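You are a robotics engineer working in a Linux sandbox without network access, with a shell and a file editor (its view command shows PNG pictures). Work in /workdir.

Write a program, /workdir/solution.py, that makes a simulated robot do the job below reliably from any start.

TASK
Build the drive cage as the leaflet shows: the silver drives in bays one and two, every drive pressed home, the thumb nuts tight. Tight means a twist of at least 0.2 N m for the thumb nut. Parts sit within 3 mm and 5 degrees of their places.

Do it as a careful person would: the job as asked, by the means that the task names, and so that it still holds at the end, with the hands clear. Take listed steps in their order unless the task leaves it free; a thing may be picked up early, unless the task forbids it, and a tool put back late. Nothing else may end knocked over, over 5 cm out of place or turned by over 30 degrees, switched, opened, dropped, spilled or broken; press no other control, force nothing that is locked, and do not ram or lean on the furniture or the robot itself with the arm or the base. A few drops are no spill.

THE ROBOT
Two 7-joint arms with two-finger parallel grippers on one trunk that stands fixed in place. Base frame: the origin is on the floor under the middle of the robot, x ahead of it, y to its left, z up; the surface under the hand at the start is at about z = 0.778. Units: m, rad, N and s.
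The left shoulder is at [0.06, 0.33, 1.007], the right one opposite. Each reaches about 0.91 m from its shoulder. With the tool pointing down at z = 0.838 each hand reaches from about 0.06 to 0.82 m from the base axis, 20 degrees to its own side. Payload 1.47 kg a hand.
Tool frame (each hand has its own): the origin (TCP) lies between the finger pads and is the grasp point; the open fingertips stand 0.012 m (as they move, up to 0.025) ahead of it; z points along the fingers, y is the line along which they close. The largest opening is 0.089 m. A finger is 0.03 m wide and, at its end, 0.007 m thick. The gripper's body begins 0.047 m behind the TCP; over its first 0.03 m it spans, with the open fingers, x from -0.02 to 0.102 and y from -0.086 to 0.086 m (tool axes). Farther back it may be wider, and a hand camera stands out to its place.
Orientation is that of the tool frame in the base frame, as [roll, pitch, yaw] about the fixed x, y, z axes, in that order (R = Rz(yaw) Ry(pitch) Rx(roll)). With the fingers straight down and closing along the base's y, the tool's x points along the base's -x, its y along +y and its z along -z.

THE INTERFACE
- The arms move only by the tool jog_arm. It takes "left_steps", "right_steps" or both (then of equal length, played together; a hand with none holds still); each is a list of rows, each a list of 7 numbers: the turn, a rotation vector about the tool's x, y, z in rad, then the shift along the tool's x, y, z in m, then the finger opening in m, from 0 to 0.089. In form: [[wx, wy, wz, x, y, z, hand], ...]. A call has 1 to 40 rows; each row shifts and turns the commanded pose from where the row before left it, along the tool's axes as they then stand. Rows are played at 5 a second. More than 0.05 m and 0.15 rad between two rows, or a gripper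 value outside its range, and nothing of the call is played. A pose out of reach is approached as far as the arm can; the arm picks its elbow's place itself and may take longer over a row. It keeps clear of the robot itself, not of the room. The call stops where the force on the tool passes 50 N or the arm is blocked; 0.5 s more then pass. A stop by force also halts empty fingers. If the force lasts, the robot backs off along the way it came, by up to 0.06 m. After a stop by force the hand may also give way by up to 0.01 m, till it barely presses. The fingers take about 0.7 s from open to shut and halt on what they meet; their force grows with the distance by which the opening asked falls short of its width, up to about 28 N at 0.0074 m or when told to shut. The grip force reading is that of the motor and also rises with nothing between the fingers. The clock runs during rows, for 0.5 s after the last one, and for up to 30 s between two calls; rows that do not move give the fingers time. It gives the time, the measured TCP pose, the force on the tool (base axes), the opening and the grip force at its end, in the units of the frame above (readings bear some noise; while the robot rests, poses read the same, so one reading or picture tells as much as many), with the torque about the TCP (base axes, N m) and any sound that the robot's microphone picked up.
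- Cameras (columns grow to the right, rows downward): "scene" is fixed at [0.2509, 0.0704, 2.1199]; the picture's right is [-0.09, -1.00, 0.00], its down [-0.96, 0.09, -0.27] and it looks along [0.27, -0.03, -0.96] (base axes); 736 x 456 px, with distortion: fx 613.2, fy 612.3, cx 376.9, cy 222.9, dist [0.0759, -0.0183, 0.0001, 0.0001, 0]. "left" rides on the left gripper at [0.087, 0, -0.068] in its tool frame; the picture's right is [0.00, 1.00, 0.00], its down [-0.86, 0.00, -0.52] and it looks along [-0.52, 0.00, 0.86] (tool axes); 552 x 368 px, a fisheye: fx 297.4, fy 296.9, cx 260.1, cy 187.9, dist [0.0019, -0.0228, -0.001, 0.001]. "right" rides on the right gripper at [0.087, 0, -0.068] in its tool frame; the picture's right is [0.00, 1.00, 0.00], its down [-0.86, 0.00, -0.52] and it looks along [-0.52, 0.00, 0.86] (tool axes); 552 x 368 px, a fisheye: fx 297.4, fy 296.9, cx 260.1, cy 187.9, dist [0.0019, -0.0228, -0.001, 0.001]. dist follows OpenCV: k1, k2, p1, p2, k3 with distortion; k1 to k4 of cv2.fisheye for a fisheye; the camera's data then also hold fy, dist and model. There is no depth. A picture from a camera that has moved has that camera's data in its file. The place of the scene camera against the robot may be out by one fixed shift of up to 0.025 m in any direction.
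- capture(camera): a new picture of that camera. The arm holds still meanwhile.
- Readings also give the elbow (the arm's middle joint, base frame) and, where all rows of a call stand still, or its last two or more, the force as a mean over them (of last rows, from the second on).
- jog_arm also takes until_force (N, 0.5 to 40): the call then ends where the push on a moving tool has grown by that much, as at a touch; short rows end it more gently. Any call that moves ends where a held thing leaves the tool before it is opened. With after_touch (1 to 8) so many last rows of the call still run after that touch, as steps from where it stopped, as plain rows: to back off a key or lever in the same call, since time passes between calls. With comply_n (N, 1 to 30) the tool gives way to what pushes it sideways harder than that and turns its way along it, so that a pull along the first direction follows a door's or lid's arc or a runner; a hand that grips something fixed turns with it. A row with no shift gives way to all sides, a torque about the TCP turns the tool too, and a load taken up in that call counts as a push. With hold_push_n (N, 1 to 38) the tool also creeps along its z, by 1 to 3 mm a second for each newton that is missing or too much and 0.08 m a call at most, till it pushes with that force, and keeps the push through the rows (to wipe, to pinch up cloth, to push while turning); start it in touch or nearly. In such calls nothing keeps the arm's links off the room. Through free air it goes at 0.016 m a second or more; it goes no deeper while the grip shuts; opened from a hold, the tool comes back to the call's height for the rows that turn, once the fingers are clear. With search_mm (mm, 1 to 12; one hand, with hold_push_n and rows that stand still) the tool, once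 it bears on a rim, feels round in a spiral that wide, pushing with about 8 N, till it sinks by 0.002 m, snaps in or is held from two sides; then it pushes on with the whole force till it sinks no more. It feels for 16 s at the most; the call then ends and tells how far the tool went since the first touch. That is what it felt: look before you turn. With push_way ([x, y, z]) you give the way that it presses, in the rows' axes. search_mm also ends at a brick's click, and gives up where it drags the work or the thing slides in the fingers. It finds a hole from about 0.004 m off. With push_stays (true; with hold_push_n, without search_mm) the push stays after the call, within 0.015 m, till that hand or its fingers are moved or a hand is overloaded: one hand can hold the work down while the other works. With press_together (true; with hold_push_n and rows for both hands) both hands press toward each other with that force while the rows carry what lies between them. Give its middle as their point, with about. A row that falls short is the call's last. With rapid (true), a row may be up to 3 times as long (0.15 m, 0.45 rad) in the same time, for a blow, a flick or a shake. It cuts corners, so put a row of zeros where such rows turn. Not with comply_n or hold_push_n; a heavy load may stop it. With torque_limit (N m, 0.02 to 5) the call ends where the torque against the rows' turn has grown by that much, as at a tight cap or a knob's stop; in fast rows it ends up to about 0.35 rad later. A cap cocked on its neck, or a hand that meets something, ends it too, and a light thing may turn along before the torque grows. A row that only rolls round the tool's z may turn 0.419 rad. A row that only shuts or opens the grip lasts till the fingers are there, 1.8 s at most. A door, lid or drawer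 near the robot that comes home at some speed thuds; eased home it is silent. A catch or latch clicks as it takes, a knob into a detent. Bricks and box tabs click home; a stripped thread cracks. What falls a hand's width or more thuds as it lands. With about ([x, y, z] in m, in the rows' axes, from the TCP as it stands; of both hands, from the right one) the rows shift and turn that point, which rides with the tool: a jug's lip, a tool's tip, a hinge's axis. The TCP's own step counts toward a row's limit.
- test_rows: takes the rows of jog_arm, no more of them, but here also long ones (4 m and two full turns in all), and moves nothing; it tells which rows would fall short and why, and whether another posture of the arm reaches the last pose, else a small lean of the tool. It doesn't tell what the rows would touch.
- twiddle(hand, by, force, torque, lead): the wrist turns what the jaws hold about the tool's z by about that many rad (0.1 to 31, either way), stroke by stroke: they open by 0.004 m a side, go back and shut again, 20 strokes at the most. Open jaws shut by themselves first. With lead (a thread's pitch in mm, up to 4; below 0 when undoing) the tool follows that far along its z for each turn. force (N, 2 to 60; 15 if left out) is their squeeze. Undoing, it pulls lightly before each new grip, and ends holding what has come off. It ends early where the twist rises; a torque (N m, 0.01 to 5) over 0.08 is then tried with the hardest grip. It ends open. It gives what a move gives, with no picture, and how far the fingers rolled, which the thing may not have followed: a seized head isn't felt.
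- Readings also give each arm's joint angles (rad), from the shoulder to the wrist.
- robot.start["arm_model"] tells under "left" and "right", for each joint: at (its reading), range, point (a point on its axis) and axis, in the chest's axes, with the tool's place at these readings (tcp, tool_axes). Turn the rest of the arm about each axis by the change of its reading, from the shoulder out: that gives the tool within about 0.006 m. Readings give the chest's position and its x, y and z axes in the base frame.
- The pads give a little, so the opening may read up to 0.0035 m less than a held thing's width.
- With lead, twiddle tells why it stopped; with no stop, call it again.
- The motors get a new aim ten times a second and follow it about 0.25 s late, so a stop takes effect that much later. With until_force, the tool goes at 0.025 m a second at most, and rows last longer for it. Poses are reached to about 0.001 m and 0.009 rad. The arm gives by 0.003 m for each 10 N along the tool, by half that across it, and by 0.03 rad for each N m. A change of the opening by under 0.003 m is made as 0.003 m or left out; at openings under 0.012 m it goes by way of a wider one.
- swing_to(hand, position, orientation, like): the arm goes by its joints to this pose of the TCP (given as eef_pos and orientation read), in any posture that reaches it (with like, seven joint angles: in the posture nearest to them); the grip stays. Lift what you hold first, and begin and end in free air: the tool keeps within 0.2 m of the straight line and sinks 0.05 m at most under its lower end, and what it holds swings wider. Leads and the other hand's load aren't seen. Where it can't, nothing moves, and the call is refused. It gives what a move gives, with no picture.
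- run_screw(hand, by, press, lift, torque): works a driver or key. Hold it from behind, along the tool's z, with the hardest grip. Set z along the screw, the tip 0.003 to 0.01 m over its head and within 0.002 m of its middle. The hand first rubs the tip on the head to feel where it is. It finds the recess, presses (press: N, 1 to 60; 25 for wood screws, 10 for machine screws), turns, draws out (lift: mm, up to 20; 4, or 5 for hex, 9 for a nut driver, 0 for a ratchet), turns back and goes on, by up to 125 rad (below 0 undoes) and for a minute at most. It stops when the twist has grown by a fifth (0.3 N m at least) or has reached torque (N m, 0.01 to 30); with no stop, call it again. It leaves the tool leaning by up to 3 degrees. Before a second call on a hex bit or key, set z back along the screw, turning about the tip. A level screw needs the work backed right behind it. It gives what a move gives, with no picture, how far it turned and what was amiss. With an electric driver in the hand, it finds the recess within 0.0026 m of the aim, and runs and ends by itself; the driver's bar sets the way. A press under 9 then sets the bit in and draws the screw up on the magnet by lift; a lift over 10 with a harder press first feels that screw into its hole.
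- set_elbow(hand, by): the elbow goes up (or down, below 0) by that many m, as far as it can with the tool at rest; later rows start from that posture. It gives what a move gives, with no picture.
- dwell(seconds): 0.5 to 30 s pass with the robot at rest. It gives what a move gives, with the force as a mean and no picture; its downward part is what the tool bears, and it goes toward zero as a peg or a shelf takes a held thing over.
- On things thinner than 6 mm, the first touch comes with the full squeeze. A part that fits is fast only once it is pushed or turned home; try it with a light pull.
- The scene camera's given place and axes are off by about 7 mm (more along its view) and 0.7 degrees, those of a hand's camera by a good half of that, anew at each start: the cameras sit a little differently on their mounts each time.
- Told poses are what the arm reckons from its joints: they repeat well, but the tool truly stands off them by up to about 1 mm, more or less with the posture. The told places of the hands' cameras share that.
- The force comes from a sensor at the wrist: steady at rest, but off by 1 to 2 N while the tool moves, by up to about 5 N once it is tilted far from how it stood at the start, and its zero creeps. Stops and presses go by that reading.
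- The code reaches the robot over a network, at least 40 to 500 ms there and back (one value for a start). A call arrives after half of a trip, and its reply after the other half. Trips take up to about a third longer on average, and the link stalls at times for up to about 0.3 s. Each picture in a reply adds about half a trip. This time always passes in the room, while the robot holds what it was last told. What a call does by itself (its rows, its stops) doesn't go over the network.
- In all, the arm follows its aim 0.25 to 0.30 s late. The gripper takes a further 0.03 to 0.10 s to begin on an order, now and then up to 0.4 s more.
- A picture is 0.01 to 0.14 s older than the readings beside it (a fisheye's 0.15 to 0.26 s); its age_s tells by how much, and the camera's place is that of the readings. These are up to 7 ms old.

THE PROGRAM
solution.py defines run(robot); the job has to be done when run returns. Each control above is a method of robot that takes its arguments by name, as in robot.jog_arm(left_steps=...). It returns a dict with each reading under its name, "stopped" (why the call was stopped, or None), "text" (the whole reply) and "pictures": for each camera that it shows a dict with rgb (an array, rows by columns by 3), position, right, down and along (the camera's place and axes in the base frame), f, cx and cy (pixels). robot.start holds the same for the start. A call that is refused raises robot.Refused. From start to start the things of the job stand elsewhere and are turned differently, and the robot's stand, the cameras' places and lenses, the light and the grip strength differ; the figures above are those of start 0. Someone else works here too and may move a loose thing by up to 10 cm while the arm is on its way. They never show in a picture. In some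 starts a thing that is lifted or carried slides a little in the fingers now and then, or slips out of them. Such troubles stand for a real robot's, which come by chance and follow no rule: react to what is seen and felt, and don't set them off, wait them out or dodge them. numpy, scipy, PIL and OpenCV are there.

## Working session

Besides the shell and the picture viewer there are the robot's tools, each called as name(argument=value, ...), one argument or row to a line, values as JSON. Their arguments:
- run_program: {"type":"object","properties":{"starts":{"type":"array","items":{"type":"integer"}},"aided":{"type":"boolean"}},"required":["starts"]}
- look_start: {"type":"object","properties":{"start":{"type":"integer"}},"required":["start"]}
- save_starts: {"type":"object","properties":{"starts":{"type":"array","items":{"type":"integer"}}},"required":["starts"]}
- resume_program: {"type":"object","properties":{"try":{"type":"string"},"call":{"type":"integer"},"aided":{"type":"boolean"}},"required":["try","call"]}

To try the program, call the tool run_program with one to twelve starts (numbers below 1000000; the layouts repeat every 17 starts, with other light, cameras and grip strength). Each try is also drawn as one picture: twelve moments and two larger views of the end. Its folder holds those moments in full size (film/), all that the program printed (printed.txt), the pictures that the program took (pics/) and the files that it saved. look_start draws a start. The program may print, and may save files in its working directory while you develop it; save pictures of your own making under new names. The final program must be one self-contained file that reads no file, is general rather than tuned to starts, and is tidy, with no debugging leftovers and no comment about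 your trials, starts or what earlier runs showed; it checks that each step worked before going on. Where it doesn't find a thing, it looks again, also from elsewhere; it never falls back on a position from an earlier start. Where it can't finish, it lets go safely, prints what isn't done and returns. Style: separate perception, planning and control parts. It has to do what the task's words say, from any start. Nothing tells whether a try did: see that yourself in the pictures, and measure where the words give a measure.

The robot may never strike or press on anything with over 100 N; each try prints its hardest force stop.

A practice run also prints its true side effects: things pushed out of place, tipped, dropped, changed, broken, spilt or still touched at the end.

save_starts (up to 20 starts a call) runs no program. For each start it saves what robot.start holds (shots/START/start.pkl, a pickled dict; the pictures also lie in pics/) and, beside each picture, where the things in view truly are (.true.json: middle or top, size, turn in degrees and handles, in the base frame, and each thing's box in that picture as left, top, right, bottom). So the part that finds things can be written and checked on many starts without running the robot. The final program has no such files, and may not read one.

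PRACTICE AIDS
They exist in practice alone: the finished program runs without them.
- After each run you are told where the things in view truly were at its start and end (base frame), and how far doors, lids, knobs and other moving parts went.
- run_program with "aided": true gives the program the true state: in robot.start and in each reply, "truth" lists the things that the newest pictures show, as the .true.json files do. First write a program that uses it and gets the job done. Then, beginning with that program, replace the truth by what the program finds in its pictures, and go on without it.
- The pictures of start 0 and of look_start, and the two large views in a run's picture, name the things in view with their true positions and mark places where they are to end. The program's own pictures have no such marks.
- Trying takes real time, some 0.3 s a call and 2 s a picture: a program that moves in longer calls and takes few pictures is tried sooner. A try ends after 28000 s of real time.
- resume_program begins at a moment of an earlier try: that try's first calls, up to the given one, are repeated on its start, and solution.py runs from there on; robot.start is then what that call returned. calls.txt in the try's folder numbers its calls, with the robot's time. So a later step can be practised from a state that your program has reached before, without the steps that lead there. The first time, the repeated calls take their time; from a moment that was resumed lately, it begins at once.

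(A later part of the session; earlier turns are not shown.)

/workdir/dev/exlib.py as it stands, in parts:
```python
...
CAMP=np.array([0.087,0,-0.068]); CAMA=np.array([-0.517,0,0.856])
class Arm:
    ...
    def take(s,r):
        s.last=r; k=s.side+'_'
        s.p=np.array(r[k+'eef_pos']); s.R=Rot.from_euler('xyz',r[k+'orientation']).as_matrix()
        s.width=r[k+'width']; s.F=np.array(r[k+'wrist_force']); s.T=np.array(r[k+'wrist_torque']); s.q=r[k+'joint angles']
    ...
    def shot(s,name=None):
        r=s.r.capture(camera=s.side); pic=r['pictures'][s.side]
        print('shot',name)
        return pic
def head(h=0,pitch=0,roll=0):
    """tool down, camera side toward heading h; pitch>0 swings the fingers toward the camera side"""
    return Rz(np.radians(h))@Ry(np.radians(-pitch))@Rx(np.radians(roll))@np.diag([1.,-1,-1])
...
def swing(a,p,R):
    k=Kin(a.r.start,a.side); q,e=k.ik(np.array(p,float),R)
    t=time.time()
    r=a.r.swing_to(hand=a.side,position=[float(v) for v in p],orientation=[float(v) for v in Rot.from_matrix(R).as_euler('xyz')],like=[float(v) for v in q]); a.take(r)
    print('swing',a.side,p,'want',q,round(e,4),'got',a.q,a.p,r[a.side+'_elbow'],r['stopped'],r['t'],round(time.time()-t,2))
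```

run_program(
  starts=[2],
)

```text
start 2: the program ran to its end; ended at 120 s after 84 calls; force stops 0; side effects: none; picture: runs/004_start2/film.png
truly, at the start (base frame, m): cage floor middle [0.547, 0.038, 0.843], turned -90.0 degrees; backplane middle [0.662, 0.052, 0.793], turned -87.0 degrees; grooved wall middle [0.604, -0.145, 0.837], turned -90.0 degrees; grooved wall middle [0.656, -0.145, 0.837], turned 90.0 degrees; divider middle [0.49, 0.385, 0.822], turned -90.0 degrees; divider middle [0.49, 0.349, 0.822], turned -90.0 degrees; divider middle [0.49, 0.313, 0.822], turned -90.0 degrees; divider middle [0.49, 0.277, 0.822], turned -90.0 degrees; divider middle [0.49, 0.241, 0.822], turned -90.0 degrees; divider middle [0.49, 0.205, 0.822], turned -90.0 degrees; cage cover middle [0.481, -0.18, 0.792], turned -97.0 degrees; flash drive middle [0.615, 0.249, 0.832], turned -90.0 degrees; flash drive middle [0.615, 0.387, 0.832], turned -90.0 degrees; disk drive middle [0.615, 0.203, 0.832], turned -90.0 degrees; disk drive middle [0.615, 0.295, 0.832], turned -90.0 degrees; disk drive middle [0.615, 0.341, 0.832], turned -90.0 degrees
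truly, at the end (base frame, m): cage floor middle [0.547, 0.038, 0.843], turned -90.0 degrees; backplane middle [0.662, 0.052, 0.793], turned -87.0 degrees; grooved wall middle [0.604, -0.145, 0.837], turned -90.0 degrees; grooved wall middle [0.656, -0.145, 0.837], turned 90.0 degrees; divider middle [0.49, 0.385, 0.822], turned -90.0 degrees; divider middle [0.49, 0.349, 0.822], turned -90.0 degrees; divider middle [0.49, 0.313, 0.822], turned -90.0 degrees; divider middle [0.49, 0.277, 0.822], turned -90.0 degrees; divider middle [0.49, 0.241, 0.822], turned -90.0 degrees; divider middle [0.49, 0.205, 0.822], turned -90.0 degrees; cage cover middle [0.481, -0.18, 0.792], turned -97.0 degrees; flash drive middle [0.615, 0.249, 0.832], turned -90.0 degrees; flash drive middle [0.615, 0.387, 0.832], turned -90.0 degrees; disk drive middle [0.615, 0.203, 0.832], turned -90.0 degrees; disk drive middle [0.615, 0.295, 0.832], turned -90.0 degrees; disk drive middle [0.615, 0.341, 0.832], turned -90.0 degrees
 0.0887 F [ 0.1  0.1 -0.1] T [-0.03 -0.01  0.  ] stop None t 90.0 [] 0.75
shot cover
[-0.771, 1.836, 2.086, 2.154, -1.593, 2.192, -3.063] [0.2991, -0.4988, 0.955]
right go [ 0.45 -0.15  0.96] err mm [ 26.2 -33.  -65.7] rot mrad [   -4.2749   -99.3271 -1931.9551] w 0.0887 F [0.1 0.  0.2] T [ 0.    0.02 -0.01] stop None t 90.9 [] 0.45
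right go [ 0.66  -0.145  0.93 ] err mm [-183.9  -38.   -35.7] rot mrad [   -2.3901   -98.013  -1933.0586] w 0.0887 F [ 0.1 -0.2  0.4] T [ 0.03  0.03 -0.01] stop None t 91.7 [] 0.52
shot wall
[-0.768, 1.831, 2.084, 2.152, -1.593, 2.196, -3.061] [0.3001, -0.4981, 0.9561]
right go [ 0.66  -0.145  0.93 ] err mm [-183.9  -38.   -35.7] rot mrad [  416.8278   193.1357 -1891.2519] w 0.0887 F [ 0.1 -0.3  0.5] T [ 0.04  0.02 -0.01] stop None t 92.6 [] 0.45
shot wall
[-0.768, 1.831, 2.084, 2.152, -1.593, 2.196, -3.061] [0.3001, -0.4981, 0.9561]
right go [ 0.63  -0.145  0.93 ] err mm [ 0.1 -0.6 -0.6] rot mrad [-4.9878  3.6096 -6.8053] w 0.0887 F [-0.5  0.1  0.5] T [-0.03 -0.07 -0.01] stop None t 98.1 [] 2.4
shot wall
[-0.468, 1.524, 1.977, 1.415, -1.587, 1.986, -0.609] [0.342, -0.418, 1.041]
right go [ 0.63  -0.145  0.93 ] err mm [ 0.3 -0.9 -0.7] rot mrad [ 3.0032 -3.59    1.7909] w 0.0887 F [0.3 0.4 0.3] T [-0.07  0.06 -0.01] stop None t 104.2 [] 2.61
shot wall
[-0.468, 1.552, 2.007, 1.429, -1.616, 2.0, 2.525] [0.343, -0.4191, 1.035]
right go [ 0.4  -0.3   1.05] err mm [ 74.6  52.4 -39.4] rot mrad [   6.6502   -9.0128 -502.9647] w 0.0887 F [0.1 0.1 0.3] T [-0.03  0.01  0.01] stop stopped in row 11 (right hand): the arm was blocked (upper arm on something outside); the commanded pose is now the measured one t 107.8 [] 1.58
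left go [0.6  0.25 0.97] err mm [ 0.1 -0.5  1.3] rot mrad [ 1.5937  0.9984 -2.0008] w 0.0887 F [-0.1 -0.2 -0.2] T [ 0.02 -0.01  0.01] stop None t 110.8 [] 1.58
left go [0.662 0.052 0.93 ] err mm [-0.4  0.1  0.5] rot mrad [-1.5702  1.5314  1.7246] w 0.0887 F [-0.2 -0.2  0.2] T [ 0.03 -0.02  0.  ] stop None t 113.4 [] 1.64
shot bp
left go [0.662 0.052 0.93 ] err mm [-0.2  0.2 -0.8] rot mrad [ 3.0006  0.4025 -3.2031] w 0.0887 F [ 0.  -0.2  0.2] T [0.03 0.   0.  ] stop None t 116.9 [] 1.64
shot bp
left go [0.672 0.052 0.84 ] err mm [ 0.1 -0.7  1.1] rot mrad [-1.9932 -3.5964  3.7999] w 0.0196 F [-0.2  0.   0.4] T [-0.01 -0.02  0.01] stop None t 119.0 [] 0.94
shot bp
left go [0.672 0.052 0.93 ] err mm [-0.4  0.3 -1.8] rot mrad [ 2.9985 -0.6005 -5.2046] w 0.0196 F [-0.4 -0.1 -0.5] T [ 0.01 -0.05  0.01] stop None t 120.3 [] 0.6
```

```bash
cd /workdir; cut -c1-330 runs/004_start2/printed.txt | head -90
```

```text
swing left [0.35, 0.35, 1.08] want [-0.0689 -0.6381  0.      2.2794 -0.      1.5003 -0.069 ] 0.0 got [-0.058, -0.637, -0.007, 2.281, -0.005, 1.501, -0.063] [0.3497 0.3499 1.0793] [-0.072, 0.3231, 1.2739] None 3.6 2.06
swing right [0.45, -0.15, 1.08] want [ 0.4321 -0.1671  0.      1.8972  0.0001  1.4116  0.4322] 0.0 got [0.363, -0.168, 0.065, 1.897, 0.009, 1.412, 0.421] [ 0.4498 -0.15    1.0802] [0.062, -0.3261, 1.305] None 7.7 2.01
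raw [0, 0, 0, 0, 0, 0] 1 moved mm [ 0.     -0.0003  0.2   ] mrad [0. 0. 0.] [0.363, -0.168, 0.063, 1.897, 0.009, 1.412, 0.421] 8.5 0.84
raw [0, 0, 0, 0, 0, 0] 1 moved mm [ 0.     -0.0002  0.1   ] mrad [0. 0. 0.] [0.363, -0.168, 0.063, 1.897, 0.009, 1.412, 0.421] 9.3 0.51
raw [0, 0, 0, 0.0003, 0, 0] 1 moved mm [-0.0001  0.1     0.0002] mrad [0. 0. 0.] [0.363, -0.168, 0.063, 1.897, 0.009, 1.412, 0.421] 10.1 0.4
raw [0, 0, 0, 0.0003, 0, 0] 1 moved mm [ 1.0006 -0.5993  0.199 ] mrad [0. 0. 0.] [0.363, -0.164, 0.065, 1.894, 0.009, 1.412, 0.422] 10.9 0.47
raw [0, 0, 0, 0.0003, 0, 0] 1 moved mm [-0.      0.0002 -0.1   ] mrad [0. 0. 0.] [0.363, -0.164, 0.065, 1.895, 0.009, 1.412, 0.422] 11.7 0.57
raw [0, 0, 0, 0.0003, 0, 0] 1 moved mm [0.799  1.0008 0.0016] mrad [0. 0. 0.] [0.361, -0.162, 0.063, 1.894, 0.009, 1.412, 0.421] 12.5 0.37
raw [0, 0, 0, -0.0003, 0, 0] 1 moved mm [-0.6992 -0.8004 -0.2013] mrad [-0.      0.0032 -2.    ] [0.363, -0.164, 0.065, 1.894, 0.009, 1.412, 0.422] 13.3 0.49
raw [0, 0, 0, -0.0003, 0, 0] 1 moved mm [0. 0. 0.] mrad [ 0.     -0.0032  2.    ] [0.363, -0.164, 0.065, 1.894, 0.009, 1.412, 0.422] 14.1 0.95
raw [0, 0, 0, -0.0003, 0, 0] 1 moved mm [0. 0. 0.] mrad [0. 0. 0.] [0.363, -0.164, 0.065, 1.894, 0.009, 1.412, 0.422] 14.9 0.62
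raw [0, 0, 0, -0.0003, 0, 0] 1 moved mm [-0.8006  0.5987  0.301 ] mrad [0. 0. 0.] [0.361, -0.168, 0.063, 1.897, 0.009, 1.412, 0.421] 15.7 0.64
raw [0, 0, 0, 0, 0.0003, 0] 1 moved mm [ 0.     -0.0002  0.1   ] mrad [0. 0. 0.] [0.361, -0.168, 0.063, 1.897, 0.009, 1.412, 0.421] 16.5 0.65
raw [0, 0, 0, 0, 0.0003, 0] 1 moved mm [-0.      0.0002 -0.1   ] mrad [0. 0. 0.] [0.361, -0.168, 0.063, 1.897, 0.009, 1.412, 0.421] 17.3 0.62
raw [0, 0, 0, 0, 0.0003, 0] 1 moved mm [0. 0. 0.] mrad [0. 0. 0.] [0.361, -0.168, 0.063, 1.897, 0.009, 1.412, 0.421] 18.1 0.62
raw [0, 0, 0, 0, 0.0003, 0] 1 moved mm [-0.5009  0.8998 -0.1986] mrad [0. 0. 0.] [0.361, -0.171, 0.063, 1.901, 0.009, 1.412, 0.419] 18.9 0.5
raw [0, 0.002, 0, 0, 0, 0] 1 moved mm [ 0.1001 -0.1001  0.0998] mrad [0. 0. 0.] [0.361, -0.171, 0.063, 1.901, 0.009, 1.412, 0.419] 19.7 0.89
raw [0, 0.002, 0, 0, 0, 0] 1 moved mm [0. 0. 0.] mrad [0. 0. 0.] [0.361, -0.171, 0.063, 1.901, 0.009, 1.412, 0.419] 20.5 0.61
raw [0, 0.002, 0, 0, 0, 0] 1 moved mm [-0.      0.0002 -0.1   ] mrad [0. 0. 0.] [0.361, -0.171, 0.063, 1.901, 0.009, 1.412, 0.419] 21.3 0.61
raw [0, 0.002, 0, 0, 0, 0] 1 moved mm [ 0.1993  0.7005 -0.1989] mrad [ 0.013  13.0032 -1.9793] [0.361, -0.178, 0.063, 1.911, 0.005, 1.398, 0.421] 22.1 0.49
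raw [0, -0.002, 0, 0, 0, 0] 1 moved mm [-0.0053 -0.4008  0.4993] mrad [ 1.987  -0.0006  0.9999] [0.361, -0.18, 0.065, 1.913, 0.005, 1.396, 0.421] 22.9 0.38
raw [0, -0.002, 0, 0, 0, 0] 1 moved mm [0.2    0.0004 0.0026] mrad [ -2.0065 -13.0006   0.9923] [0.361, -0.169, 0.063, 1.899, 0.009, 1.41, 0.419] 23.7 0.48
raw [0, -0.002, 0, 0, 0, 0] 1 moved mm [-0.1    -0.0001 -0.    ] mrad [0. 0. 0.] [0.361, -0.169, 0.063, 1.899, 0.009, 1.41, 0.419] 24.5 0.51
raw [0, -0.002, 0, 0, 0, 0] 1 moved mm [0. 0. 0.] mrad [0. 0. 0.] [0.361, -0.169, 0.063, 1.899, 0.009, 1.41, 0.419] 25.3 0.9
raw [0.002, 0, 0, 0, 0, 0] 1 moved mm [0. 0. 0.] mrad [0. 0. 0.] [0.361, -0.169, 0.063, 1.899, 0.009, 1.41, 0.419] 26.1 0.38
raw [0.002, 0, 0, 0, 0, 0] 1 moved mm [0. 0. 0.] mrad [0. 0. 0.] [0.361, -0.169, 0.063, 1.899, 0.009, 1.41, 0.419] 26.9 0.51
raw [0.002, 0, 0, 0, 0, 0] 1 moved mm [0. 0. 0.] mrad [0. 0. 0.] [0.361, -0.169, 0.063, 1.899, 0.009, 1.41, 0.419] 27.7 0.47
raw [0.002, 0, 0, 0, 0, 0] 1 moved mm [-0.0002  0.2     0.0003] mrad [12.1853 -0.0045 -1.    ] [0.36, -0.173, 0.058, 1.904, 0.021, 1.405, 0.41] 28.5 0.42
raw [0, 0, 0.002, 0, 0, 0] 1 moved mm [0. 0. 0.] mrad [0. 0. 0.] [0.36, -0.173, 0.058, 1.904, 0.021, 1.405, 0.41] 29.3 0.34
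raw [0, 0, 0.002, 0, 0, 0] 1 moved mm [0. 0. 0.] mrad [-0.      0.0953  8.9995] [0.358, -0.173, 0.059, 1.904, 0.021, 1.405, 0.419] 30.1 0.35
raw [0, 0, 0.002, 0, 0, 0] 1 moved mm [0. 0. 0.] mrad [0. 0. 0.] [0.358, -0.173, 0.059, 1.904, 0.021, 1.405, 0.419] 30.9 0.85
raw [0, 0, 0.002, 0, 0, 0] 1 moved mm [0. 0. 0.] mrad [0. 0. 0.] [0.358, -0.173, 0.059, 1.904, 0.021, 1.405, 0.419] 31.7 0.4
raw [0, 0, 0, 0, 0, 0.02] 1 moved mm [ 0.0972 -0.1984 19.1032] mrad [-0.     -0.0212 -1.9999] [0.358, -0.175, 0.061, 1.96, 0.021, 1.351, 0.419] 32.5 0.58
raw [0, 0, 0, 0, 0, 0.02] 1 moved mm [-0.2015 -0.0818 20.502 ] mrad [0. 0. 0.] [0.358, -0.173, 0.063, 2.018, 0.021, 1.293, 0.419] 33.3 0.66
raw [0, 0, 0, 0, 0, 0.02] 1 moved mm [-0.4015 -0.0893 19.7021] mrad [ 0.002  -1.9787  2.0211] [0.358, -0.168, 0.065, 2.07, 0.023, 1.236, 0.421] 34.1 0.67
raw [0, 0, 0, 0, 0, -0.02] 1 moved mm [  0.3638   0.1906 -19.5039] mrad [ 0.      1.9999 -0.0212] [0.354, -0.175, 0.065, 2.021, 0.023, 1.29, 0.419] 34.9 0.61
raw [0, 0, 0, 0, 0, -0.02] 1 moved mm [ -0.3993  -0.1069 -19.8   ] mrad [0. 0. 0.] [0.354, -0.176, 0.065, 1.965, 0.023, 1.347, 0.419] 35.7 0.39
raw [0, 0, 0, 0, 0, -0.02] 1 moved mm [  0.1007  -0.1157 -20.2999] mrad [0. 0. 0.] [0.353, -0.175, 0.065, 1.906, 0.021, 1.405, 0.419] 36.5 0.79
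raw [0, 0, 0, 0, 0, 0] 5 moved mm [-0.0007 -0.1021 -0.1989] mrad [0. 0. 0.] [0.353, -0.175, 0.065, 1.904, 0.021, 1.407, 0.419] 38.1 0.68
raw [0, 0, 0, 0, 0, 0.002] 10 moved mm [ 0.4     0.2101 20.0989] mrad [0. 0. 0.] [0.351, -0.175, 0.066, 1.962, 0.023, 1.349, 0.419] 40.7 1.37
raw [0, 0, 0, 0, 0, 0.002] 10 moved mm [ 0.0986  0.0112 20.001 ] mrad [0. 0. 0.] [0.351, -0.173, 0.068, 2.018, 0.023, 1.292, 0.419] 43.3 1.15
right hand would fall short: row 1 (row 1: the arm is stretched; short by 0.152 m and 0.0 rad; no clear posture reaches the last pose from here)
{'stopped': None, 'text': 'every row is in reach', 'every row is in reach': '', 'pictures': {}}
right go [0.6048 0.038  0.9537] err mm [-0.36 -0.7   1.42] rot mrad [-0.4103  2.9996  2.0006] w 0.0887 F [0.1 0.1 0.2] T [-0.02  0.   -0.01] stop None t 46.2 [] 1.43
shot floor
[0.545, 0.709, 0.082, 1.068, -0.052, 1.368, 0.616] [0.255, -0.207, 1.1961]
right go [0.547  0.0958 0.9537] err mm [ 1.   -0.16 -2.08] rot mrad [-2.0059 -6.5909 -1.7897] w 0.0887 F [0.2 0.  0. ] T [-0.01  0.02  0.  ] stop None t 50.6 [] 2.22
shot floor
[0.496, 0.679, 0.361, 1.166, -0.237, 1.332, -0.733] [0.2469, -0.2081, 1.204]
right go [ 0.547  -0.0198  0.9537] err mm [-0.7   0.86  0.72] rot mrad [ 3.0025  1.5878 -3.2013] w 0.0887 F [0.  0.  0.1] T [-0.01  0.    0.  ] stop None t 56.7 [] 2.78
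shot floor
[0.686, 0.375, -0.143, 1.592, 0.061, 1.178, 2.103] [0.1851, -0.2369, 1.2609]
right go [0.5236 0.038  0.9322] err mm [ 0.4108 -0.3     0.6234] rot mrad [-1.4447  0.3273  6.3272] w 0.0887 F [ 0.8 -0.6  0.2] T [0.08 0.12 0.04] stop None t 60.2 [] 1.4
shot floor
[0.74, 0.243, 0.003, 1.953, -0.478, 0.672, 1.073] [0.149, -0.2479, 1.2791]
right go [0.561  0.024  0.9424] err mm [ 0.2565  0.1435 -0.4463] rot mrad [ 2.9127  2.083  -1.5   ] w 0.0887 F [ 0.4 -0.1  0.3] T [ 0.02  0.08 -0.01] stop None t 62.3 [] 0.98
shot floor
[0.712, 0.494, -0.051, 1.459, -0.159, 1.175, 1.515] [0.2019, -0.2111, 1.2399]
right go [0.561  0.052  0.9424] err mm [-0.1435 -0.9435 -0.0463] rot mrad [-3.6066  1.3913 -1.672 ] w 0.0887 F [ 0.4 -0.1  0.1] T [0.   0.04 0.  ] stop None t 65.8 [] 1.58
shot floor
[0.433, 0.445, 0.258, 1.585, -0.11, 0.958, -0.07] [0.2101, -0.2461, 1.25]
right go [ 0.5099 -0.0062  0.9537] err mm [-0.6726  0.3467 -0.38  ] rot mrad [-0.0137 -4.6805 -1.0774] w 0.0887 F [-0.4  0.2  0. ] T [-0.04 -0.04  0.  ] stop None t 71.6 [] 2.35
shot floor
[0.773, 0.291, -0.168, 1.716, 0.049, 1.136, 2.864] [0.162, -0.2431, 1.273]
right go [ 0.45 -0.15  1.  ] err mm [ 0.8 -0.1  0.4] rot mrad [-1.5926 -0.0056  7.    ] w 0.0887 F [-0.2  0.2 -0.1] T [-0.05 -0.02  0.01] stop None t 76.1 [] 1.79
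right go [ 0.4974 -0.18    0.8852] err mm [-0.4 -0.1  0. ] rot mrad [ 1.5987  3.9976 -3.0032] w 0.0887 F [-0.1  0.4  0.3] T [-0.09 -0.02 -0.01] stop None t 77.5 [] 0.78
shot cover
[0.532, 0.08, -0.206, 2.196, 0.024, 0.869, 0.314] [0.13, -0.301, 1.295]
right go [ 0.481  -0.1533  0.9023] err mm [-0.1   0.46 -0.22] rot mrad [ 0.0016 -2.5927  1.2037] w 0.0887 F [ 0.2 -0.6  0.2] T [0.09 0.04 0.  ] stop None t 81.0 [] 1.53
shot cover
[0.503, 0.035, -0.105, 2.197, 0.003, 0.908, -1.178] [0.117, -0.305, 1.298]
right go [ 0.481  -0.2067  0.9023] err mm [ 1.   23.54  0.78] rot mrad [  -2.1219    0.0818 -653.2028] w 0.0887 F [0.1 0.1 0.5] T [-0.03  0.01 -0.01] stop stopped in row 23 (right hand): the arm was blocked; the commanded pose is now the measured one t 88.7 [] 3.14
shot cover
[-1.093, 0.922, 1.705, 2.154, -0.951, 1.326, -3.032] [0.212, -0.509, 1.19]
right go [ 0.4428 -0.18    0.8396] err mm [33.4866 -3.     54.7189] rot mrad [  504.7214   258.5634 -1874.397 ] w 0.0887 F [ 0.1  0.1 -0.1] T [-0.03 -0.01  0.  ] stop None t 90.0 [] 0.75
shot cover
[-0.771, 1.836, 2.086, 2.154, -1.593, 2.192, -3.063] [0.2991, -0.4988, 0.955]
right go [ 0.45 -0.15  0.96] err mm [ 26.2 -33.  -65.7] rot mrad [   -4.2749   -99.3271 -1931.9551] w 0.0887 F [0.1 0.  0.2] T [ 0.    0.02 -0.01] stop None t 90.9 [] 0.45
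right go [ 0.66  -0.145  0.93 ] err mm [-183.9  -38.   -35.7] rot mrad [   -2.3901   -98.013  -1933.0586] w 0.0887 F [ 0.1 -0.2  0.4] T [ 0.03  0.03 -0.01] stop None t 91.7 [] 0.52
shot wall
[-0.768, 1.831, 2.084, 2.152, -1.593, 2.196, -3.061] [0.3001, -0.4981, 0.9561]
right go [ 0.66  -0.145  0.93 ] err mm [-183.9  -38.   -35.7] rot mrad [  416.8278   193.1357 -1891.2519] w 0.0887 F [ 0.1 -0.3  0.5] T [ 0.04  0.02 -0.01] stop None t 92.6 [] 0.45
shot wall
[-0.768, 1.831, 2.084, 2.152, -1.593, 2.196, -3.061] [0.3001, -0.4981, 0.9561]
right go [ 0.63  -0.145  0.93 ] err mm [ 0.1 -0.6 -0.6] rot mrad [-4.9878  3.6096 -6.8053] w 0.0887 F [-0.5  0.1  0.5] T [-0.03 -0.07 -0.01] stop None t 98.1 [] 2.4
shot wall
[-0.468, 1.524, 1.977, 1.415, -1.587, 1.986, -0.609] [0.342, -0.418, 1.041]
right go [ 0.63  -0.145  0.93 ] err mm [ 0.3 -0.9 -0.7] rot mrad [ 3.0032 -3.59    1.7909] w 0.0887 F [0.3 0.4 0.3] T [-0.07  0.06 -0.01] stop None t 104.2 [] 2.61
shot wall
[-0.468, 1.552, 2.007, 1.429, -1.616, 2.0, 2.525] [0.343, -0.4191, 1.035]
```

```bash
cd /workdir; cat >> dev/exlib.py <<'EOF'
class Arm2(Arm):
    """keeps the commanded pose"""
    def sw(s,p,h=0,pt=0):
        swing(s,p,head(h,pt)); s.cp=np.array(p,float); s.cR=head(h,pt); s.h=np.array([h,pt,0.])
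    def to(s,p=None,h=None,pt=0,rl=0,w=None,step=0.04,turn=7,still=0,verbose=True,**kw):
        p=s.cp if p is None else np.array(p,float); a=s.h if h is None else np.array([h,pt,rl],float)
        if w is not None: s.w=w
        n=int(max(1,np.ceil(np.linalg.norm(p-s.cp)/step-1e-6),np.ceil(np.linalg.norm(a-s.h)/turn)))
        rows=[]; p0,R0=s.cp,s.cR
        for i in range(1,n+1):
            pi=s.cp+(p-s.cp)*i/n; Ri=head(*(s.h+(a-s.h)*i/n))
            rows.append([float(v) for v in (*Rot.from_matrix(R0.T@Ri).as_rotvec(),*(R0.T@(pi-p0)),s.w)]); p0,R0=pi,Ri
        rows+=[[0,0,0,0,0,0,s.w]]*still
        t=time.time()
        for i in range(0,len(rows),40):
            r=s.r.jog_arm(**{s.side+'_steps':rows[i:i+40]},**kw); s.take(r)
            if r['stopped']: break
        s.cp,s.cR,s.h=p,R0,a
        if verbose: print(s.side,'to',p,a,'err',np.round((s.p-p)*1000,1),np.round(Rot.from_matrix(s.R@R0.T).as_rotvec()*1000,1),'w',s.width,'g',r[s.side+'_finger_force'],'F',s.F,'T',s.T,r['stopped'],r['t'],round(time.time()-t,1),'q3',s.q[2])
        if r['stopped']: s.cp,s.cR=s.p,s.R
        return r
    def view(s,P,d,h,pt=0,name=''):
        s.to(np.array(P)-head(h,pt)@(CAMP+d*CAMA),h,pt); return s.shot(name)
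EOF
cat dev/exlib.py > solution.py; cat >> solution.py <<'EOF'
def run(robot):
    L=Arm2(robot,'left'); A=Arm2(robot,'right')
    L.sw([0.35,0.35,1.08]); A.sw([0.45,-0.15,1.08])
    A.to([0.45,0,1.02])
    for i in range(12): A.to(A.cp+[0,0,-0.002])
    for i in range(6): A.to(A.cp+[0,0,-0.0012])
    for i in range(8):
        A.to([0.45+0.0003*i,0.0002*i,1.02],verbose=False); A.to([0.45+0.0003*i,0.0002*i,1.00],step=0.005)
    for i in range(6):
        A.to([0.45,0,1.02],0,0.15*i,verbose=False); A.to([0.45,0,1.00],step=0.005)
    A.to([0.45,-0.15,1.0],0)
    F=np.array([0.481,-0.18,0.782])
    for h,pt,d in ((0,0,0.2),(90,0,0.22),(0,30,0.16),(-90,0,0.22),(-45,15,0.16)):
        A.view(F,d,h,pt,'cover')
    A.to([0.45,-0.15,0.96],0)
    for p,h,pt in (([0.66,-0.145,0.93],0,0),([0.66,-0.145,0.93],0,25),([0.63,-0.145,0.93],90,0),([0.63,-0.145,0.93],0,0),([0.63,-0.145,0.93],-90,0)):
        A.to(p,h,pt); A.shot('wall')
    A.to([0.4,-0.3,1.05],0)
    L.to([0.55,0.295,0.97],0); L.shot('racks')
    L.to([0.55,0.295,0.95],90); L.shot('racks')
    L.to([0.55,0.295,0.95],-90); L.shot('racks')
    L.to([0.615,0.295,0.93],0); L.shot('racks')
    L.to([0.49,0.295,0.91],0); L.shot('racks')
    L.to([0.49,0.295,0.96],0)
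    L.to([0.70,0.052,0.93],0,10)
    L.to([0.68,0.052,0.83],0,10,w=0.03); L.shot('bp')
    L.to([0.68,0.052,0.93],0,10)
EOF
```

```text
(no output)
```

run_program(
  starts=[2],
)

```text
start 2: the program ran to its end; ended at 115 s after 87 calls; force stops 0; side effects: none; picture: runs/005_start2/film.png
truly, at the start (base frame, m): cage floor middle [0.547, 0.038, 0.843], turned -90.0 degrees; backplane middle [0.662, 0.052, 0.793], turned -87.0 degrees; grooved wall middle [0.604, -0.145, 0.837], turned -90.0 degrees; grooved wall middle [0.656, -0.145, 0.837], turned 90.0 degrees; divider middle [0.49, 0.385, 0.822], turned -90.0 degrees; divider middle [0.49, 0.349, 0.822], turned -90.0 degrees; divider middle [0.49, 0.313, 0.822], turned -90.0 degrees; divider middle [0.49, 0.277, 0.822], turned -90.0 degrees; divider middle [0.49, 0.241, 0.822], turned -90.0 degrees; divider middle [0.49, 0.205, 0.822], turned -90.0 degrees; cage cover middle [0.481, -0.18, 0.792], turned -97.0 degrees; flash drive middle [0.615, 0.249, 0.832], turned -90.0 degrees; flash drive middle [0.615, 0.387, 0.832], turned -90.0 degrees; disk drive middle [0.615, 0.203, 0.832], turned -90.0 degrees; disk drive middle [0.615, 0.295, 0.832], turned -90.0 degrees; disk drive middle [0.615, 0.341, 0.832], turned -90.0 degrees
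truly, at the end (base frame, m): cage floor middle [0.547, 0.038, 0.843], turned -90.0 degrees; backplane middle [0.662, 0.052, 0.793], turned -87.0 degrees; grooved wall middle [0.604, -0.145, 0.837], turned -90.0 degrees; grooved wall middle [0.656, -0.145, 0.837], turned 90.0 degrees; divider middle [0.49, 0.385, 0.822], turned -90.0 degrees; divider middle [0.49, 0.349, 0.822], turned -90.0 degrees; divider middle [0.49, 0.313, 0.822], turned -90.0 degrees; divider middle [0.49, 0.277, 0.822], turned -90.0 degrees; divider middle [0.49, 0.241, 0.822], turned -90.0 degrees; divider middle [0.49, 0.205, 0.822], turned -90.0 degrees; cage cover middle [0.481, -0.18, 0.792], turned -97.0 degrees; flash drive middle [0.615, 0.249, 0.832], turned -90.0 degrees; flash drive middle [0.615, 0.387, 0.832], turned -90.0 degrees; disk drive middle [0.615, 0.203, 0.832], turned -90.0 degrees; disk drive middle [0.615, 0.295, 0.832], turned -90.0 degrees; disk drive middle [0.615, 0.341, 0.832], turned -90.0 degrees
2 -0.01] None 72.1 1.1 q3 0.803
right to [ 0.66  -0.145  0.93 ] [0. 0. 0.] err [ 0.2 -0.3  0.5] [ 0.6 -0.  -4. ] w 0.0887 g 0.0 F [-0.1  0.3 -0.1] T [-0.04  0.01 -0.01] None 74.7 1.2 q3 0.658
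shot wall
right to [ 0.66  -0.145  0.93 ] [ 0. 25.  0.] err [ 0.6 -0.4  0. ] [-0.4  1.3  2.8] w 0.0887 g 0.0 F [ 1.  -0.2  0.3] T [0.01 0.15 0.01] None 77.0 1.1 q3 0.646
shot wall
right to [ 0.63  -0.145  0.93 ] [90.  0.  0.] err [ 0.4 -1.2  0. ] [ 5.  -0.6 -1.8] w 0.0887 g 0.0 F [-0.2 -0.3  0.5] T [0.03 0.   0.  ] None 81.2 2.2 q3 0.988
shot wall
right to [ 0.63  -0.145  0.93 ] [0. 0. 0.] err [ 0.9 -1.  -0.1] [ 3.6 -2.   0. ] w 0.0887 g 0.0 F [-0.1  0.2  0.6] T [-0.04 -0.02 -0.01] None 84.5 1.6 q3 0.723
shot wall
right to [ 0.63  -0.145  0.93 ] [-90.   0.   0.] err [ 0.1 -1.3 -0.4] [ 2.  -3.6  1.8] w 0.0887 g 0.1 F [0.1 0.4 0.5] T [-0.05  0.04 -0.01] None 88.0 2.0 q3 0.449
shot wall
right to [ 0.4  -0.3   1.05] [0. 0. 0.] err [ 0.2 -0.7 -0.8] [ 3.6 -3.   5. ] w 0.0887 g 0.2 F [0.3 0.2 0.5] T [-0.04  0.05  0.  ] None 91.5 1.5 q3 0.283
left to [0.55  0.295 0.97 ] [0. 0. 0.] err [-0.3  0.8  1.1] [3.6 1.  2. ] w 0.0887 g 0.1 F [-0.3 -0.3  0. ] T [ 0.04 -0.04  0.  ] None 94.1 1.5 q3 0.08
shot racks
left to [0.55  0.295 0.95 ] [90.  0.  0.] err [-1.  -0.2  1.2] [-0.   0.4  0.2] w 0.0887 g 0.0 F [-0.1 -0.2  0.2] T [ 0.03 -0.01  0.01] None 98.3 1.6 q3 0.026
shot racks
left to [0.55  0.295 0.95 ] [-90.   0.   0.] err [-0.2  0.1  0.8] [-4.  -1.6 -1.2] w 0.0887 g 0.1 F [ 0.  -0.3  0. ] T [0.05 0.01 0.  ] None 104.2 2.6 q3 0.136
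shot racks
left to [0.615 0.295 0.93 ] [0. 0. 0.] err [ 0.1 -0.8  0.9] [ 3.6  2.  -0. ] w 0.0887 g 0.0 F [ 0.1 -0.1  0.1] T [0.   0.01 0.  ] None 107.5 1.8 q3 0.005
shot racks
left to [0.49  0.295 0.91 ] [0. 0. 0.] err [ 0.1 -0.7  0.9] [ 3.6 -0.  -2. ] w 0.0887 g 0.0 F [ 0.  -0.3  0.3] T [0.04 0.   0.  ] None 109.1 0.8 q3 0.014
shot racks
left to [0.49  0.295 0.96 ] [0. 0. 0.] err [-0.2  0.4  1.3] [ 3.6 -0.  -2. ] w 0.0887 g 0.1 F [-0.2 -0.1  0.2] T [ 0.02 -0.02 -0.01] None 110.2 0.6 q3 0.012
left to [0.7   0.052 0.93 ] [ 0. 10.  0.] err [0.1 0.5 0.9] [3.5 5.5 2.6] w 0.0887 g 0.0 F [0.  0.  0.2] T [ 0.    0.01 -0.01] None 112.6 1.3 q3 0.112
left to [0.68  0.052 0.83 ] [ 0. 10.  0.] err [-0.3 -0.2  0.6] [-1.6  1.5  1.7] w 0.0301 g 0.1 F [0.  0.  0.4] T [0.   0.01 0.  ] None 114.0 0.8 q3 0.099
shot bp
left to [0.68  0.052 0.93 ] [ 0. 10.  0.] err [-0.6  0.5  0.8] [-1.6  1.5  1.7] w 0.0301 g 0.0 F [ 0.1 -0.1 -0.1] T [0.02 0.03 0.  ] None 115.3 0.6 q3 0.112
```

```bash
cd /workdir; cut -c1-230 runs/005_start2/printed.txt; ls runs/005_start2/pics/*.png runs/004_start2/pics/*.png | tr '\n' ' '
```

```text
swing left [0.35, 0.35, 1.08] want [-0.0689 -0.6381  0.      2.2794 -0.      1.5003 -0.069 ] 0.0 got [-0.052, -0.637, -0.007, 2.279, -0.009, 1.501, -0.056] [0.35   0.3495 1.0796] [-0.072, 0.3231, 1.2739] None 3.6 2.56
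swing right [0.45, -0.15, 1.08] want [ 0.4321 -0.1671  0.      1.8972  0.0001  1.4116  0.4322] 0.0 got [0.386, -0.166, 0.044, 1.895, 0.005, 1.412, 0.428] [ 0.4505 -0.1498  1.0804] [0.0619, -0.327, 1.305] None 7.7 2.48
right to [0.45 0.   1.02] [0. 0. 0.] err [ 0.1  0.7 -0.3] [-3.6  0.   0. ] w 0.0887 g 0.2 F [ 0.1 -0.1  0.2] T [0.01 0.01 0.  ] None 9.3 1.5 q3 0.202
right to [0.45  0.    1.018] [0. 0. 0.] err [-0.2  0.2 -0.3] [-1.6  0.   0. ] w 0.0887 g 0.1 F [-0.1  0.   0. ] T [-0.02 -0.01 -0.01] None 10.1 0.4 q3 0.202
right to [0.45  0.    1.016] [0. 0. 0.] err [ 0.  -0.  -0.3] [-1.6  0.   0. ] w 0.0887 g 0.0 F [0.1 0.  0.2] T [-0.02  0.02  0.  ] None 10.9 0.5 q3 0.202
right to [0.45  0.    1.014] [0. 0. 0.] err [ 0.2 -0.2 -0.4] [-1.6  0.   0. ] w 0.0887 g 0.0 F [0.2 0.4 0.2] T [-0.06  0.03 -0.01] None 11.7 0.4 q3 0.202
right to [0.45  0.    1.012] [0. 0. 0.] err [ 0.2 -0.1  0.6] [-1.6  0.   0. ] w 0.0887 g 0.0 F [-0.1  0.1  0.3] T [-0.02 -0.01 -0.01] None 12.5 0.6 q3 0.202
right to [0.45 0.   1.01] [0. 0. 0.] err [ 0.1 -0.   0.1] [-1.6  0.   0. ] w 0.0887 g 0.1 F [ 0.2 -0.2  0. ] T [ 0.03  0.04 -0.01] None 13.3 0.4 q3 0.202
right to [0.45  0.    1.008] [0. 0. 0.] err [ 0.2 -0.2 -0.3] [-1.6  0.   0. ] w 0.0887 g 0.0 F [0.  0.2 0.5] T [-0.05  0.    0.  ] None 14.1 1.0 q3 0.202
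right to [0.45  0.    1.006] [0. 0. 0.] err [0.3 0.  0.5] [-1.6  0.   0. ] w 0.0887 g 0.0 F [-0.1  0.1  0.3] T [-0.03 -0.01 -0.01] None 14.9 0.4 q3 0.202
right to [0.45  0.    1.004] [0. 0. 0.] err [ 0.4 -0.1  0.1] [-1.6  0.   0. ] w 0.0887 g 0.0 F [ 0.   0.  -0.2] T [-0.02  0.01  0.  ] None 15.7 0.4 q3 0.202
right to [0.45  0.    1.002] [0. 0. 0.] err [ 0.3 -0.  -0.3] [-1.6  0.   0. ] w 0.0887 g 0.1 F [-0.1 -0.1  0.3] T [ 0.   -0.02 -0.01] None 16.5 0.4 q3 0.202
right to [0.45 0.   1.  ] [0. 0. 0.] err [ 0.2  0.  -0.3] [-1.6  0.   0. ] w 0.0887 g 0.2 F [ 0.  -0.2  0.4] T [0.03 0.01 0.  ] None 17.3 0.5 q3 0.202
right to [0.45  0.    0.998] [0. 0. 0.] err [ 0.2 -0.2 -0.1] [-1.6  0.   0. ] w 0.0887 g 0.1 F [0.2 0.3 0.4] T [-0.06  0.05 -0.01] None 18.1 0.5 q3 0.202
right to [0.45  0.    0.996] [0. 0. 0.] err [ 0.3 -0.2  0.2] [-1.6  0.   0. ] w 0.0887 g 0.0 F [0.  0.1 0.5] T [-0.02  0.01  0.  ] None 18.9 0.5 q3 0.202
right to [0.45   0.     0.9948] [0. 0. 0.] err [ 0.  -0.3  0.4] [-1.6  0.   0. ] w 0.0887 g 0.0 F [ 0.1 -0.1  0.5] T [0.01 0.02 0.  ] None 19.7 1.1 q3 0.202
right to [0.45   0.     0.9936] [0. 0. 0.] err [-0.2 -0.2 -0.3] [-1.6  0.   0. ] w 0.0887 g 0.1 F [0.2 0.1 0.1] T [-0.03  0.04 -0.01] None 20.5 0.5 q3 0.202
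right to [0.45   0.     0.9924] [0. 0. 0.] err [-0.1 -0.4 -0.1] [-1.6  0.   0. ] w 0.0887 g 0.0 F [-0.2  0.   0.3] T [-0.01 -0.02  0.01] None 21.3 0.4 q3 0.202
right to [0.45   0.     0.9912] [0. 0. 0.] err [ 0.2 -0.2 -0.2] [-1.6  0.   0. ] w 0.0887 g 0.1 F [0.  0.3 0.1] T [-0.06  0.    0.  ] None 22.1 0.4 q3 0.202
right to [0.45 0.   0.99] [0. 0. 0.] err [ 0.1 -0.2 -0. ] [-1.6  0.   0. ] w 0.0887 g 0.0 F [0.1 0.6 0.3] T [-0.09  0.03  0.  ] None 22.9 0.5 q3 0.202
right to [0.45   0.     0.9888] [0. 0. 0.] err [ 0.3 -0.4 -0. ] [-1.6  0.   0. ] w 0.0887 g 0.1 F [-0.2  0.1  0.2] T [-0.02 -0.02  0.  ] None 23.7 0.4 q3 0.202
right to [0.45 0.   1.  ] [0. 0. 0.] err [ 0.  -0.  -0.3] [-1.6  0.   0. ] w 0.0887 g 0.0 F [-0.1  0.2  0. ] T [-0.04 -0.01  0.  ] None 25.9 1.2 q3 0.204
right to [0.4503 0.0002 1.    ] [0. 0. 0.] err [-0.1  0.3 -0.8] [-1.6  0.   0. ] w 0.0887 g 0.1 F [-0.2  0.   0.5] T [-0.02 -0.03  0.  ] None 28.1 0.7 q3 0.206
right to [0.4506 0.0004 1.    ] [0. 0. 0.] err [-0.2  0.2 -0.4] [-1.6  0.   0. ] w 0.0887 g 0.0 F [0.1 0.3 0.1] T [-0.04  0.03  0.01] None 30.3 0.7 q3 0.208
right to [0.4509 0.0006 1.    ] [0. 0. 0.] err [-0.2  0.3 -0.8] [-1.6  0.   0. ] w 0.0887 g 0.0 F [0.1 0.1 0.1] T [0.   0.01 0.  ] None 32.5 0.8 q3 0.209
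right to [0.4512 0.0008 1.    ] [0. 0. 0.] err [0.4 0.3 0.2] [-1.6  0.   0. ] w 0.0887 g 0.1 F [0.1 0.3 0.5] T [-0.06  0.01  0.  ] None 34.7 0.7 q3 0.209
right to [0.4515 0.001  1.    ] [0. 0. 0.] err [0.3 0.  0.3] [-1.6  0.   0. ] w 0.0887 g 0.2 F [0.1 0.1 0. ] T [-0.02  0.02  0.  ] None 36.9 1.4 q3 0.211
right to [0.4518 0.0012 1.    ] [0. 0. 0.] err [-0.1 -0.3 -0.4] [-1.6  0.   0. ] w 0.0887 g 0.1 F [0.  0.2 0. ] T [-0.04  0.    0.  ] None 39.1 0.6 q3 0.213
right to [0.4521 0.0014 1.    ] [0. 0. 0.] err [-0.2  0.1  0.1] [-1.6  0.   0. ] w 0.0887 g 0.0 F [0.2 0.2 0.6] T [-0.03  0.04  0.01] None 41.3 1.1 q3 0.213
right to [0.45 0.   1.  ] [0. 0. 0.] err [ 0.3 -0.1  0.2] [-1.6  0.   0. ] w 0.0887 g 0.2 F [0.  0.1 0.5] T [-0.02  0.01  0.01] None 43.5 0.8 q3 0.215
right to [0.45 0.   1.  ] [0.   0.15 0.  ] err [-0.1 -0.3  0.3] [-1.6  2.6 -0. ] w 0.0887 g 0.0 F [-0.3 -0.1  0.3] T [ 0.   -0.02  0.  ] None 45.9 0.7 q3 0.216
right to [0.45 0.   1.  ] [0.  0.3 0. ] err [ 0.  -0.5  0.4] [1.6 0.2 0. ] w 0.0887 g 0.0 F [ 0.   0.3 -0.2] T [-0.05  0.    0.  ] None 48.1 1.1 q3 0.216
right to [0.45 0.   1.  ] [0.   0.45 0.  ] err [ 0.2 -0.3  0. ] [1.6 2.9 0. ] w 0.0887 g 0.0 F [0.  0.  0.3] T [0.   0.   0.01] None 50.3 0.7 q3 0.218
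right to [0.45 0.   1.  ] [0.  0.6 0. ] err [ 0.  -0.5 -0.6] [1.6 5.5 0. ] w 0.0887 g 0.2 F [-0.1  0.3 -0.1] T [-0.06 -0.01  0.  ] None 52.5 0.8 q3 0.218
right to [0.45 0.   1.  ] [0.   0.75 0.  ] err [-0.1 -0.2 -0.2] [-5.6  3.1 -0.1] w 0.0887 g 0.1 F [-0.1  0.6  0.4] T [-0.09 -0.02  0.  ] None 54.7 0.6 q3 0.222
right to [ 0.45 -0.15  1.  ] [0. 0. 0.] err [-0.5 -0.4  0.1] [-0.4 -5.   2. ] w 0.0887 g 0.0 F [-0.5  0.4  0.3] T [-0.07 -0.06 -0.01] None 56.2 1.1 q3 0.08
right to [ 0.4974 -0.18    0.8852] [0. 0. 0.] err [0.5 0.2 0.4] [-3.6 -0.   2. ] w 0.0887 g 0.1 F [0.3 0.5 0.6] T [-0.08  0.04  0.01] None 57.6 0.9 q3 0.037
shot cover
right to [ 0.481  -0.1533  0.9023] [90.  0.  0.] err [-0.3  0.2 -0.2] [-2.  -3.6  0.2] w 0.0887 g 0.0 F [ 0.4 -0.2  0. ] T [ 0.02  0.05 -0.02] None 60.9 1.9 q3 0.119
shot cover
right to [ 0.4428 -0.18    0.8396] [ 0. 30.  0.] err [ 0.2 -0.1  0. ] [-0.5 -1.4 -0.3] w 0.0887 g 0.0 F [ 1.2 -0.3  0.1] T [0.02 0.17 0.04] None 64.4 1.9 q3 1.058
shot cover
right to [ 0.481  -0.2067  0.9023] [-90.   0.   0.] err [0.3 0.2 0.4] [-2.  -3.6 -4.2] w 0.0887 g 0.0 F [ 0.3  0.  -0.1] T [-0.02  0.05  0.  ] None 67.9 1.7 q3 0.904
shot cover
right to [ 0.4655 -0.1645  0.8475] [-45.  15.   0.] err [-0.2  0.6 -0.6] [ 0.3 -0.5  2.6] w 0.0887 g 0.0 F [0.6 0.  0.5] T [ 0.    0.11 -0.02] None 70.0 1.2 q3 0.958
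shot cover
right to [ 0.45 -0.15  0.96] [0. 0. 0.] err [-0.3 -0.3  0.1] [ 0.6 -2.  -2. ] w 0.0887 g 0.0 F [ 0.1  0.1 -0.1] T [-0.03  0.02 -0.01] None 72.1 1.1 q3 0.803
right to [ 0.66  -0.145  0.93 ] [0. 0. 0.] err [ 0.2 -0.3  0.5] [ 0.6 -0.  -4. ] w 0.0887 g 0.0 F [-0.1  0.3 -0.1] T [-0.04  0.01 -0.01] None 74.7 1.2 q3 0.658
shot wall
right to [ 0.66  -0.145  0.93 ] [ 0. 25.  0.] err [ 0.6 -0.4  0. ] [-0.4  1.3  2.8] w 0.0887 g 0.0 F [ 1.  -0.2  0.3] T [0.01 0.15 0.01] None 77.0 1.1 q3 0.646
shot wall
right to [ 0.63  -0.145  0.93 ] [90.  0.  0.] err [ 0.4 -1.2  0. ] [ 5.  -0.6 -1.8] w 0.0887 g 0.0 F [-0.2 -0.3  0.5] T [0.03 0.   0.  ] None 81.2 2.2 q3 0.988
shot wall
right to [ 0.63  -0.145  0.93 ] [0. 0. 0.] err [ 0.9 -1.  -0.1] [ 3.6 -2.   0. ] w 0.0887 g 0.0 F [-0.1  0.2  0.6] T [-0.04 -0.02 -0.01] None 84.5 1.6 q3 0.723
shot wall
right to [ 0.63  -0.145  0.93 ] [-90.   0.   0.] err [ 0.1 -1.3 -0.4] [ 2.  -3.6  1.8] w 0.0887 g 0.1 F [0.1 0.4 0.5] T [-0.05  0.04 -0.01] None 88.0 2.0 q3 0.449
shot wall
right to [ 0.4  -0.3   1.05] [0. 0. 0.] err [ 0.2 -0.7 -0.8] [ 3.6 -3.   5. ] w 0.0887 g 0.2 F [0.3 0.2 0.5] T [-0.04  0.05  0.  ] None 91.5 1.5 q3 0.283
left to [0.55  0.295 0.97 ] [0. 0. 0.] err [-0.3  0.8  1.1] [3.6 1.  2. ] w 0.0887 g 0.1 F [-0.3 -0.3  0. ] T [ 0.04 -0.04  0.  ] None 94.1 1.5 q3 0.08
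shot racks
left to [0.55  0.295 0.95 ] [90.  0.  0.] err [-1.  -0.2  1.2] [-0.   0.4  0.2] w 0.0887 g 0.0 F [-0.1 -0.2  0.2] T [ 0.03 -0.01  0.01] None 98.3 1.6 q3 0.026
shot racks
left to [0.55  0.295 0.95 ] [-90.   0.   0.] err [-0.2  0.1  0.8] [-4.  -1.6 -1.2] w 0.0887 g 0.1 F [ 0.  -0.3  0. ] T [0.05 0.01 0.  ] None 104.2 2.6 q3 0.136
shot racks
left to [0.615 0.295 0.93 ] [0. 0. 0.] err [ 0.1 -0.8  0.9] [ 3.6  2.  -0. ] w 0.0887 g 0.0 F [ 0.1 -0.1  0.1] T [0.   0.01 0.  ] None 107.5 1.8 q3 0.005
shot racks
left to [0.49  0.295 0.91 ] [0. 0. 0.] err [ 0.1 -0.7  0.9] [ 3.6 -0.  -2. ] w 0.0887 g 0.0 F [ 0.  -0.3  0.3] T [0.04 0.   0.  ] None 109.1 0.8 q3 0.014
shot racks
left to [0.49  0.295 0.96 ] [0. 0. 0.] err [-0.2  0.4  1.3] [ 3.6 -0.  -2. ] w 0.0887 g 0.1 F [-0.2 -0.1  0.2] T [ 0.02 -0.02 -0.01] None 110.2 0.6 q3 0.012
left to [0.7   0.052 0.93 ] [ 0. 10.  0.] err [0.1 0.5 0.9] [3.5 5.5 2.6] w 0.0887 g 0.0 F [0.  0.  0.2] T [ 0.    0.01 -0.01] None 112.6 1.3 q3 0.112
left to [0.68  0.052 0.83 ] [ 0. 10.  0.] err [-0.3 -0.2  0.6] [-1.6  1.5  1.7] w 0.0301 g 0.1 F [0.  0.  0.4] T [0.   0.01 0.  ] None 114.0 0.8 q3 0.099
shot bp
left to [0.68  0.052 0.93 ] [ 0. 10.  0.] err [-0.6  0.5  0.8] [-1.6  1.5  1.7] w 0.0301 g 0.0 F [ 0.1 -0.1 -0.1] T [0.02 0.03 0.  ] None 115.3 0.6 q3 0.112
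runs/004_start2/pics/000_left.png runs/004_start2/pics/000_right.png runs/004_start2/pics/000_scene.png runs/004_start2/pics/052_right.png runs/004_start2/pics/055_right.png runs/004_start2/pics/058_right.png runs/004_start2/pics/060_right.png runs/004_start2/pics/063_right.png runs/004_start2/pics/065_right.png runs/004_start2/pics/068_right.png runs/004_start2/pics/072_right.png runs/004_start2/pics/074_right.png runs/004_start2/pics/077_right.png runs/004_start2/pics/079_right.png runs/004_start2/pics/082_right.png runs/004_start2/pics/084_right.png runs/004_start2/pics/087_right.png runs/004_start2/pics/090_right.png runs/004_start2/pics/095_left.png runs/004_start2/pics/098_left.png runs/004_start2/pics/100_left.png runs/005_start2/pics/000_left.png runs/005_start2/pics/000_right.png runs/005_start2/pics/000_scene.png runs/005_start2/pics/062_right.png runs/005_start2/pics/064_right.png runs/005_start2/pics/067_right.png runs/005_start2/pics/069_right.png runs/005_start2/pics/072_right.png runs/005_start2/pics/075_right.png runs/005_start2/pics/078_right.png runs/005_start2/pics/080_right.png runs/005_start2/pics/083_right.png runs/005_start2/pics/085_right.png runs/005_start2/pics/089_left.png runs/005_start2/pics/092_left.png runs/005_start2/pics/095_left.png runs/005_start2/pics/097_left.png runs/005_start2/pics/099_left.png runs/005_start2/pics/104_left.png 
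```

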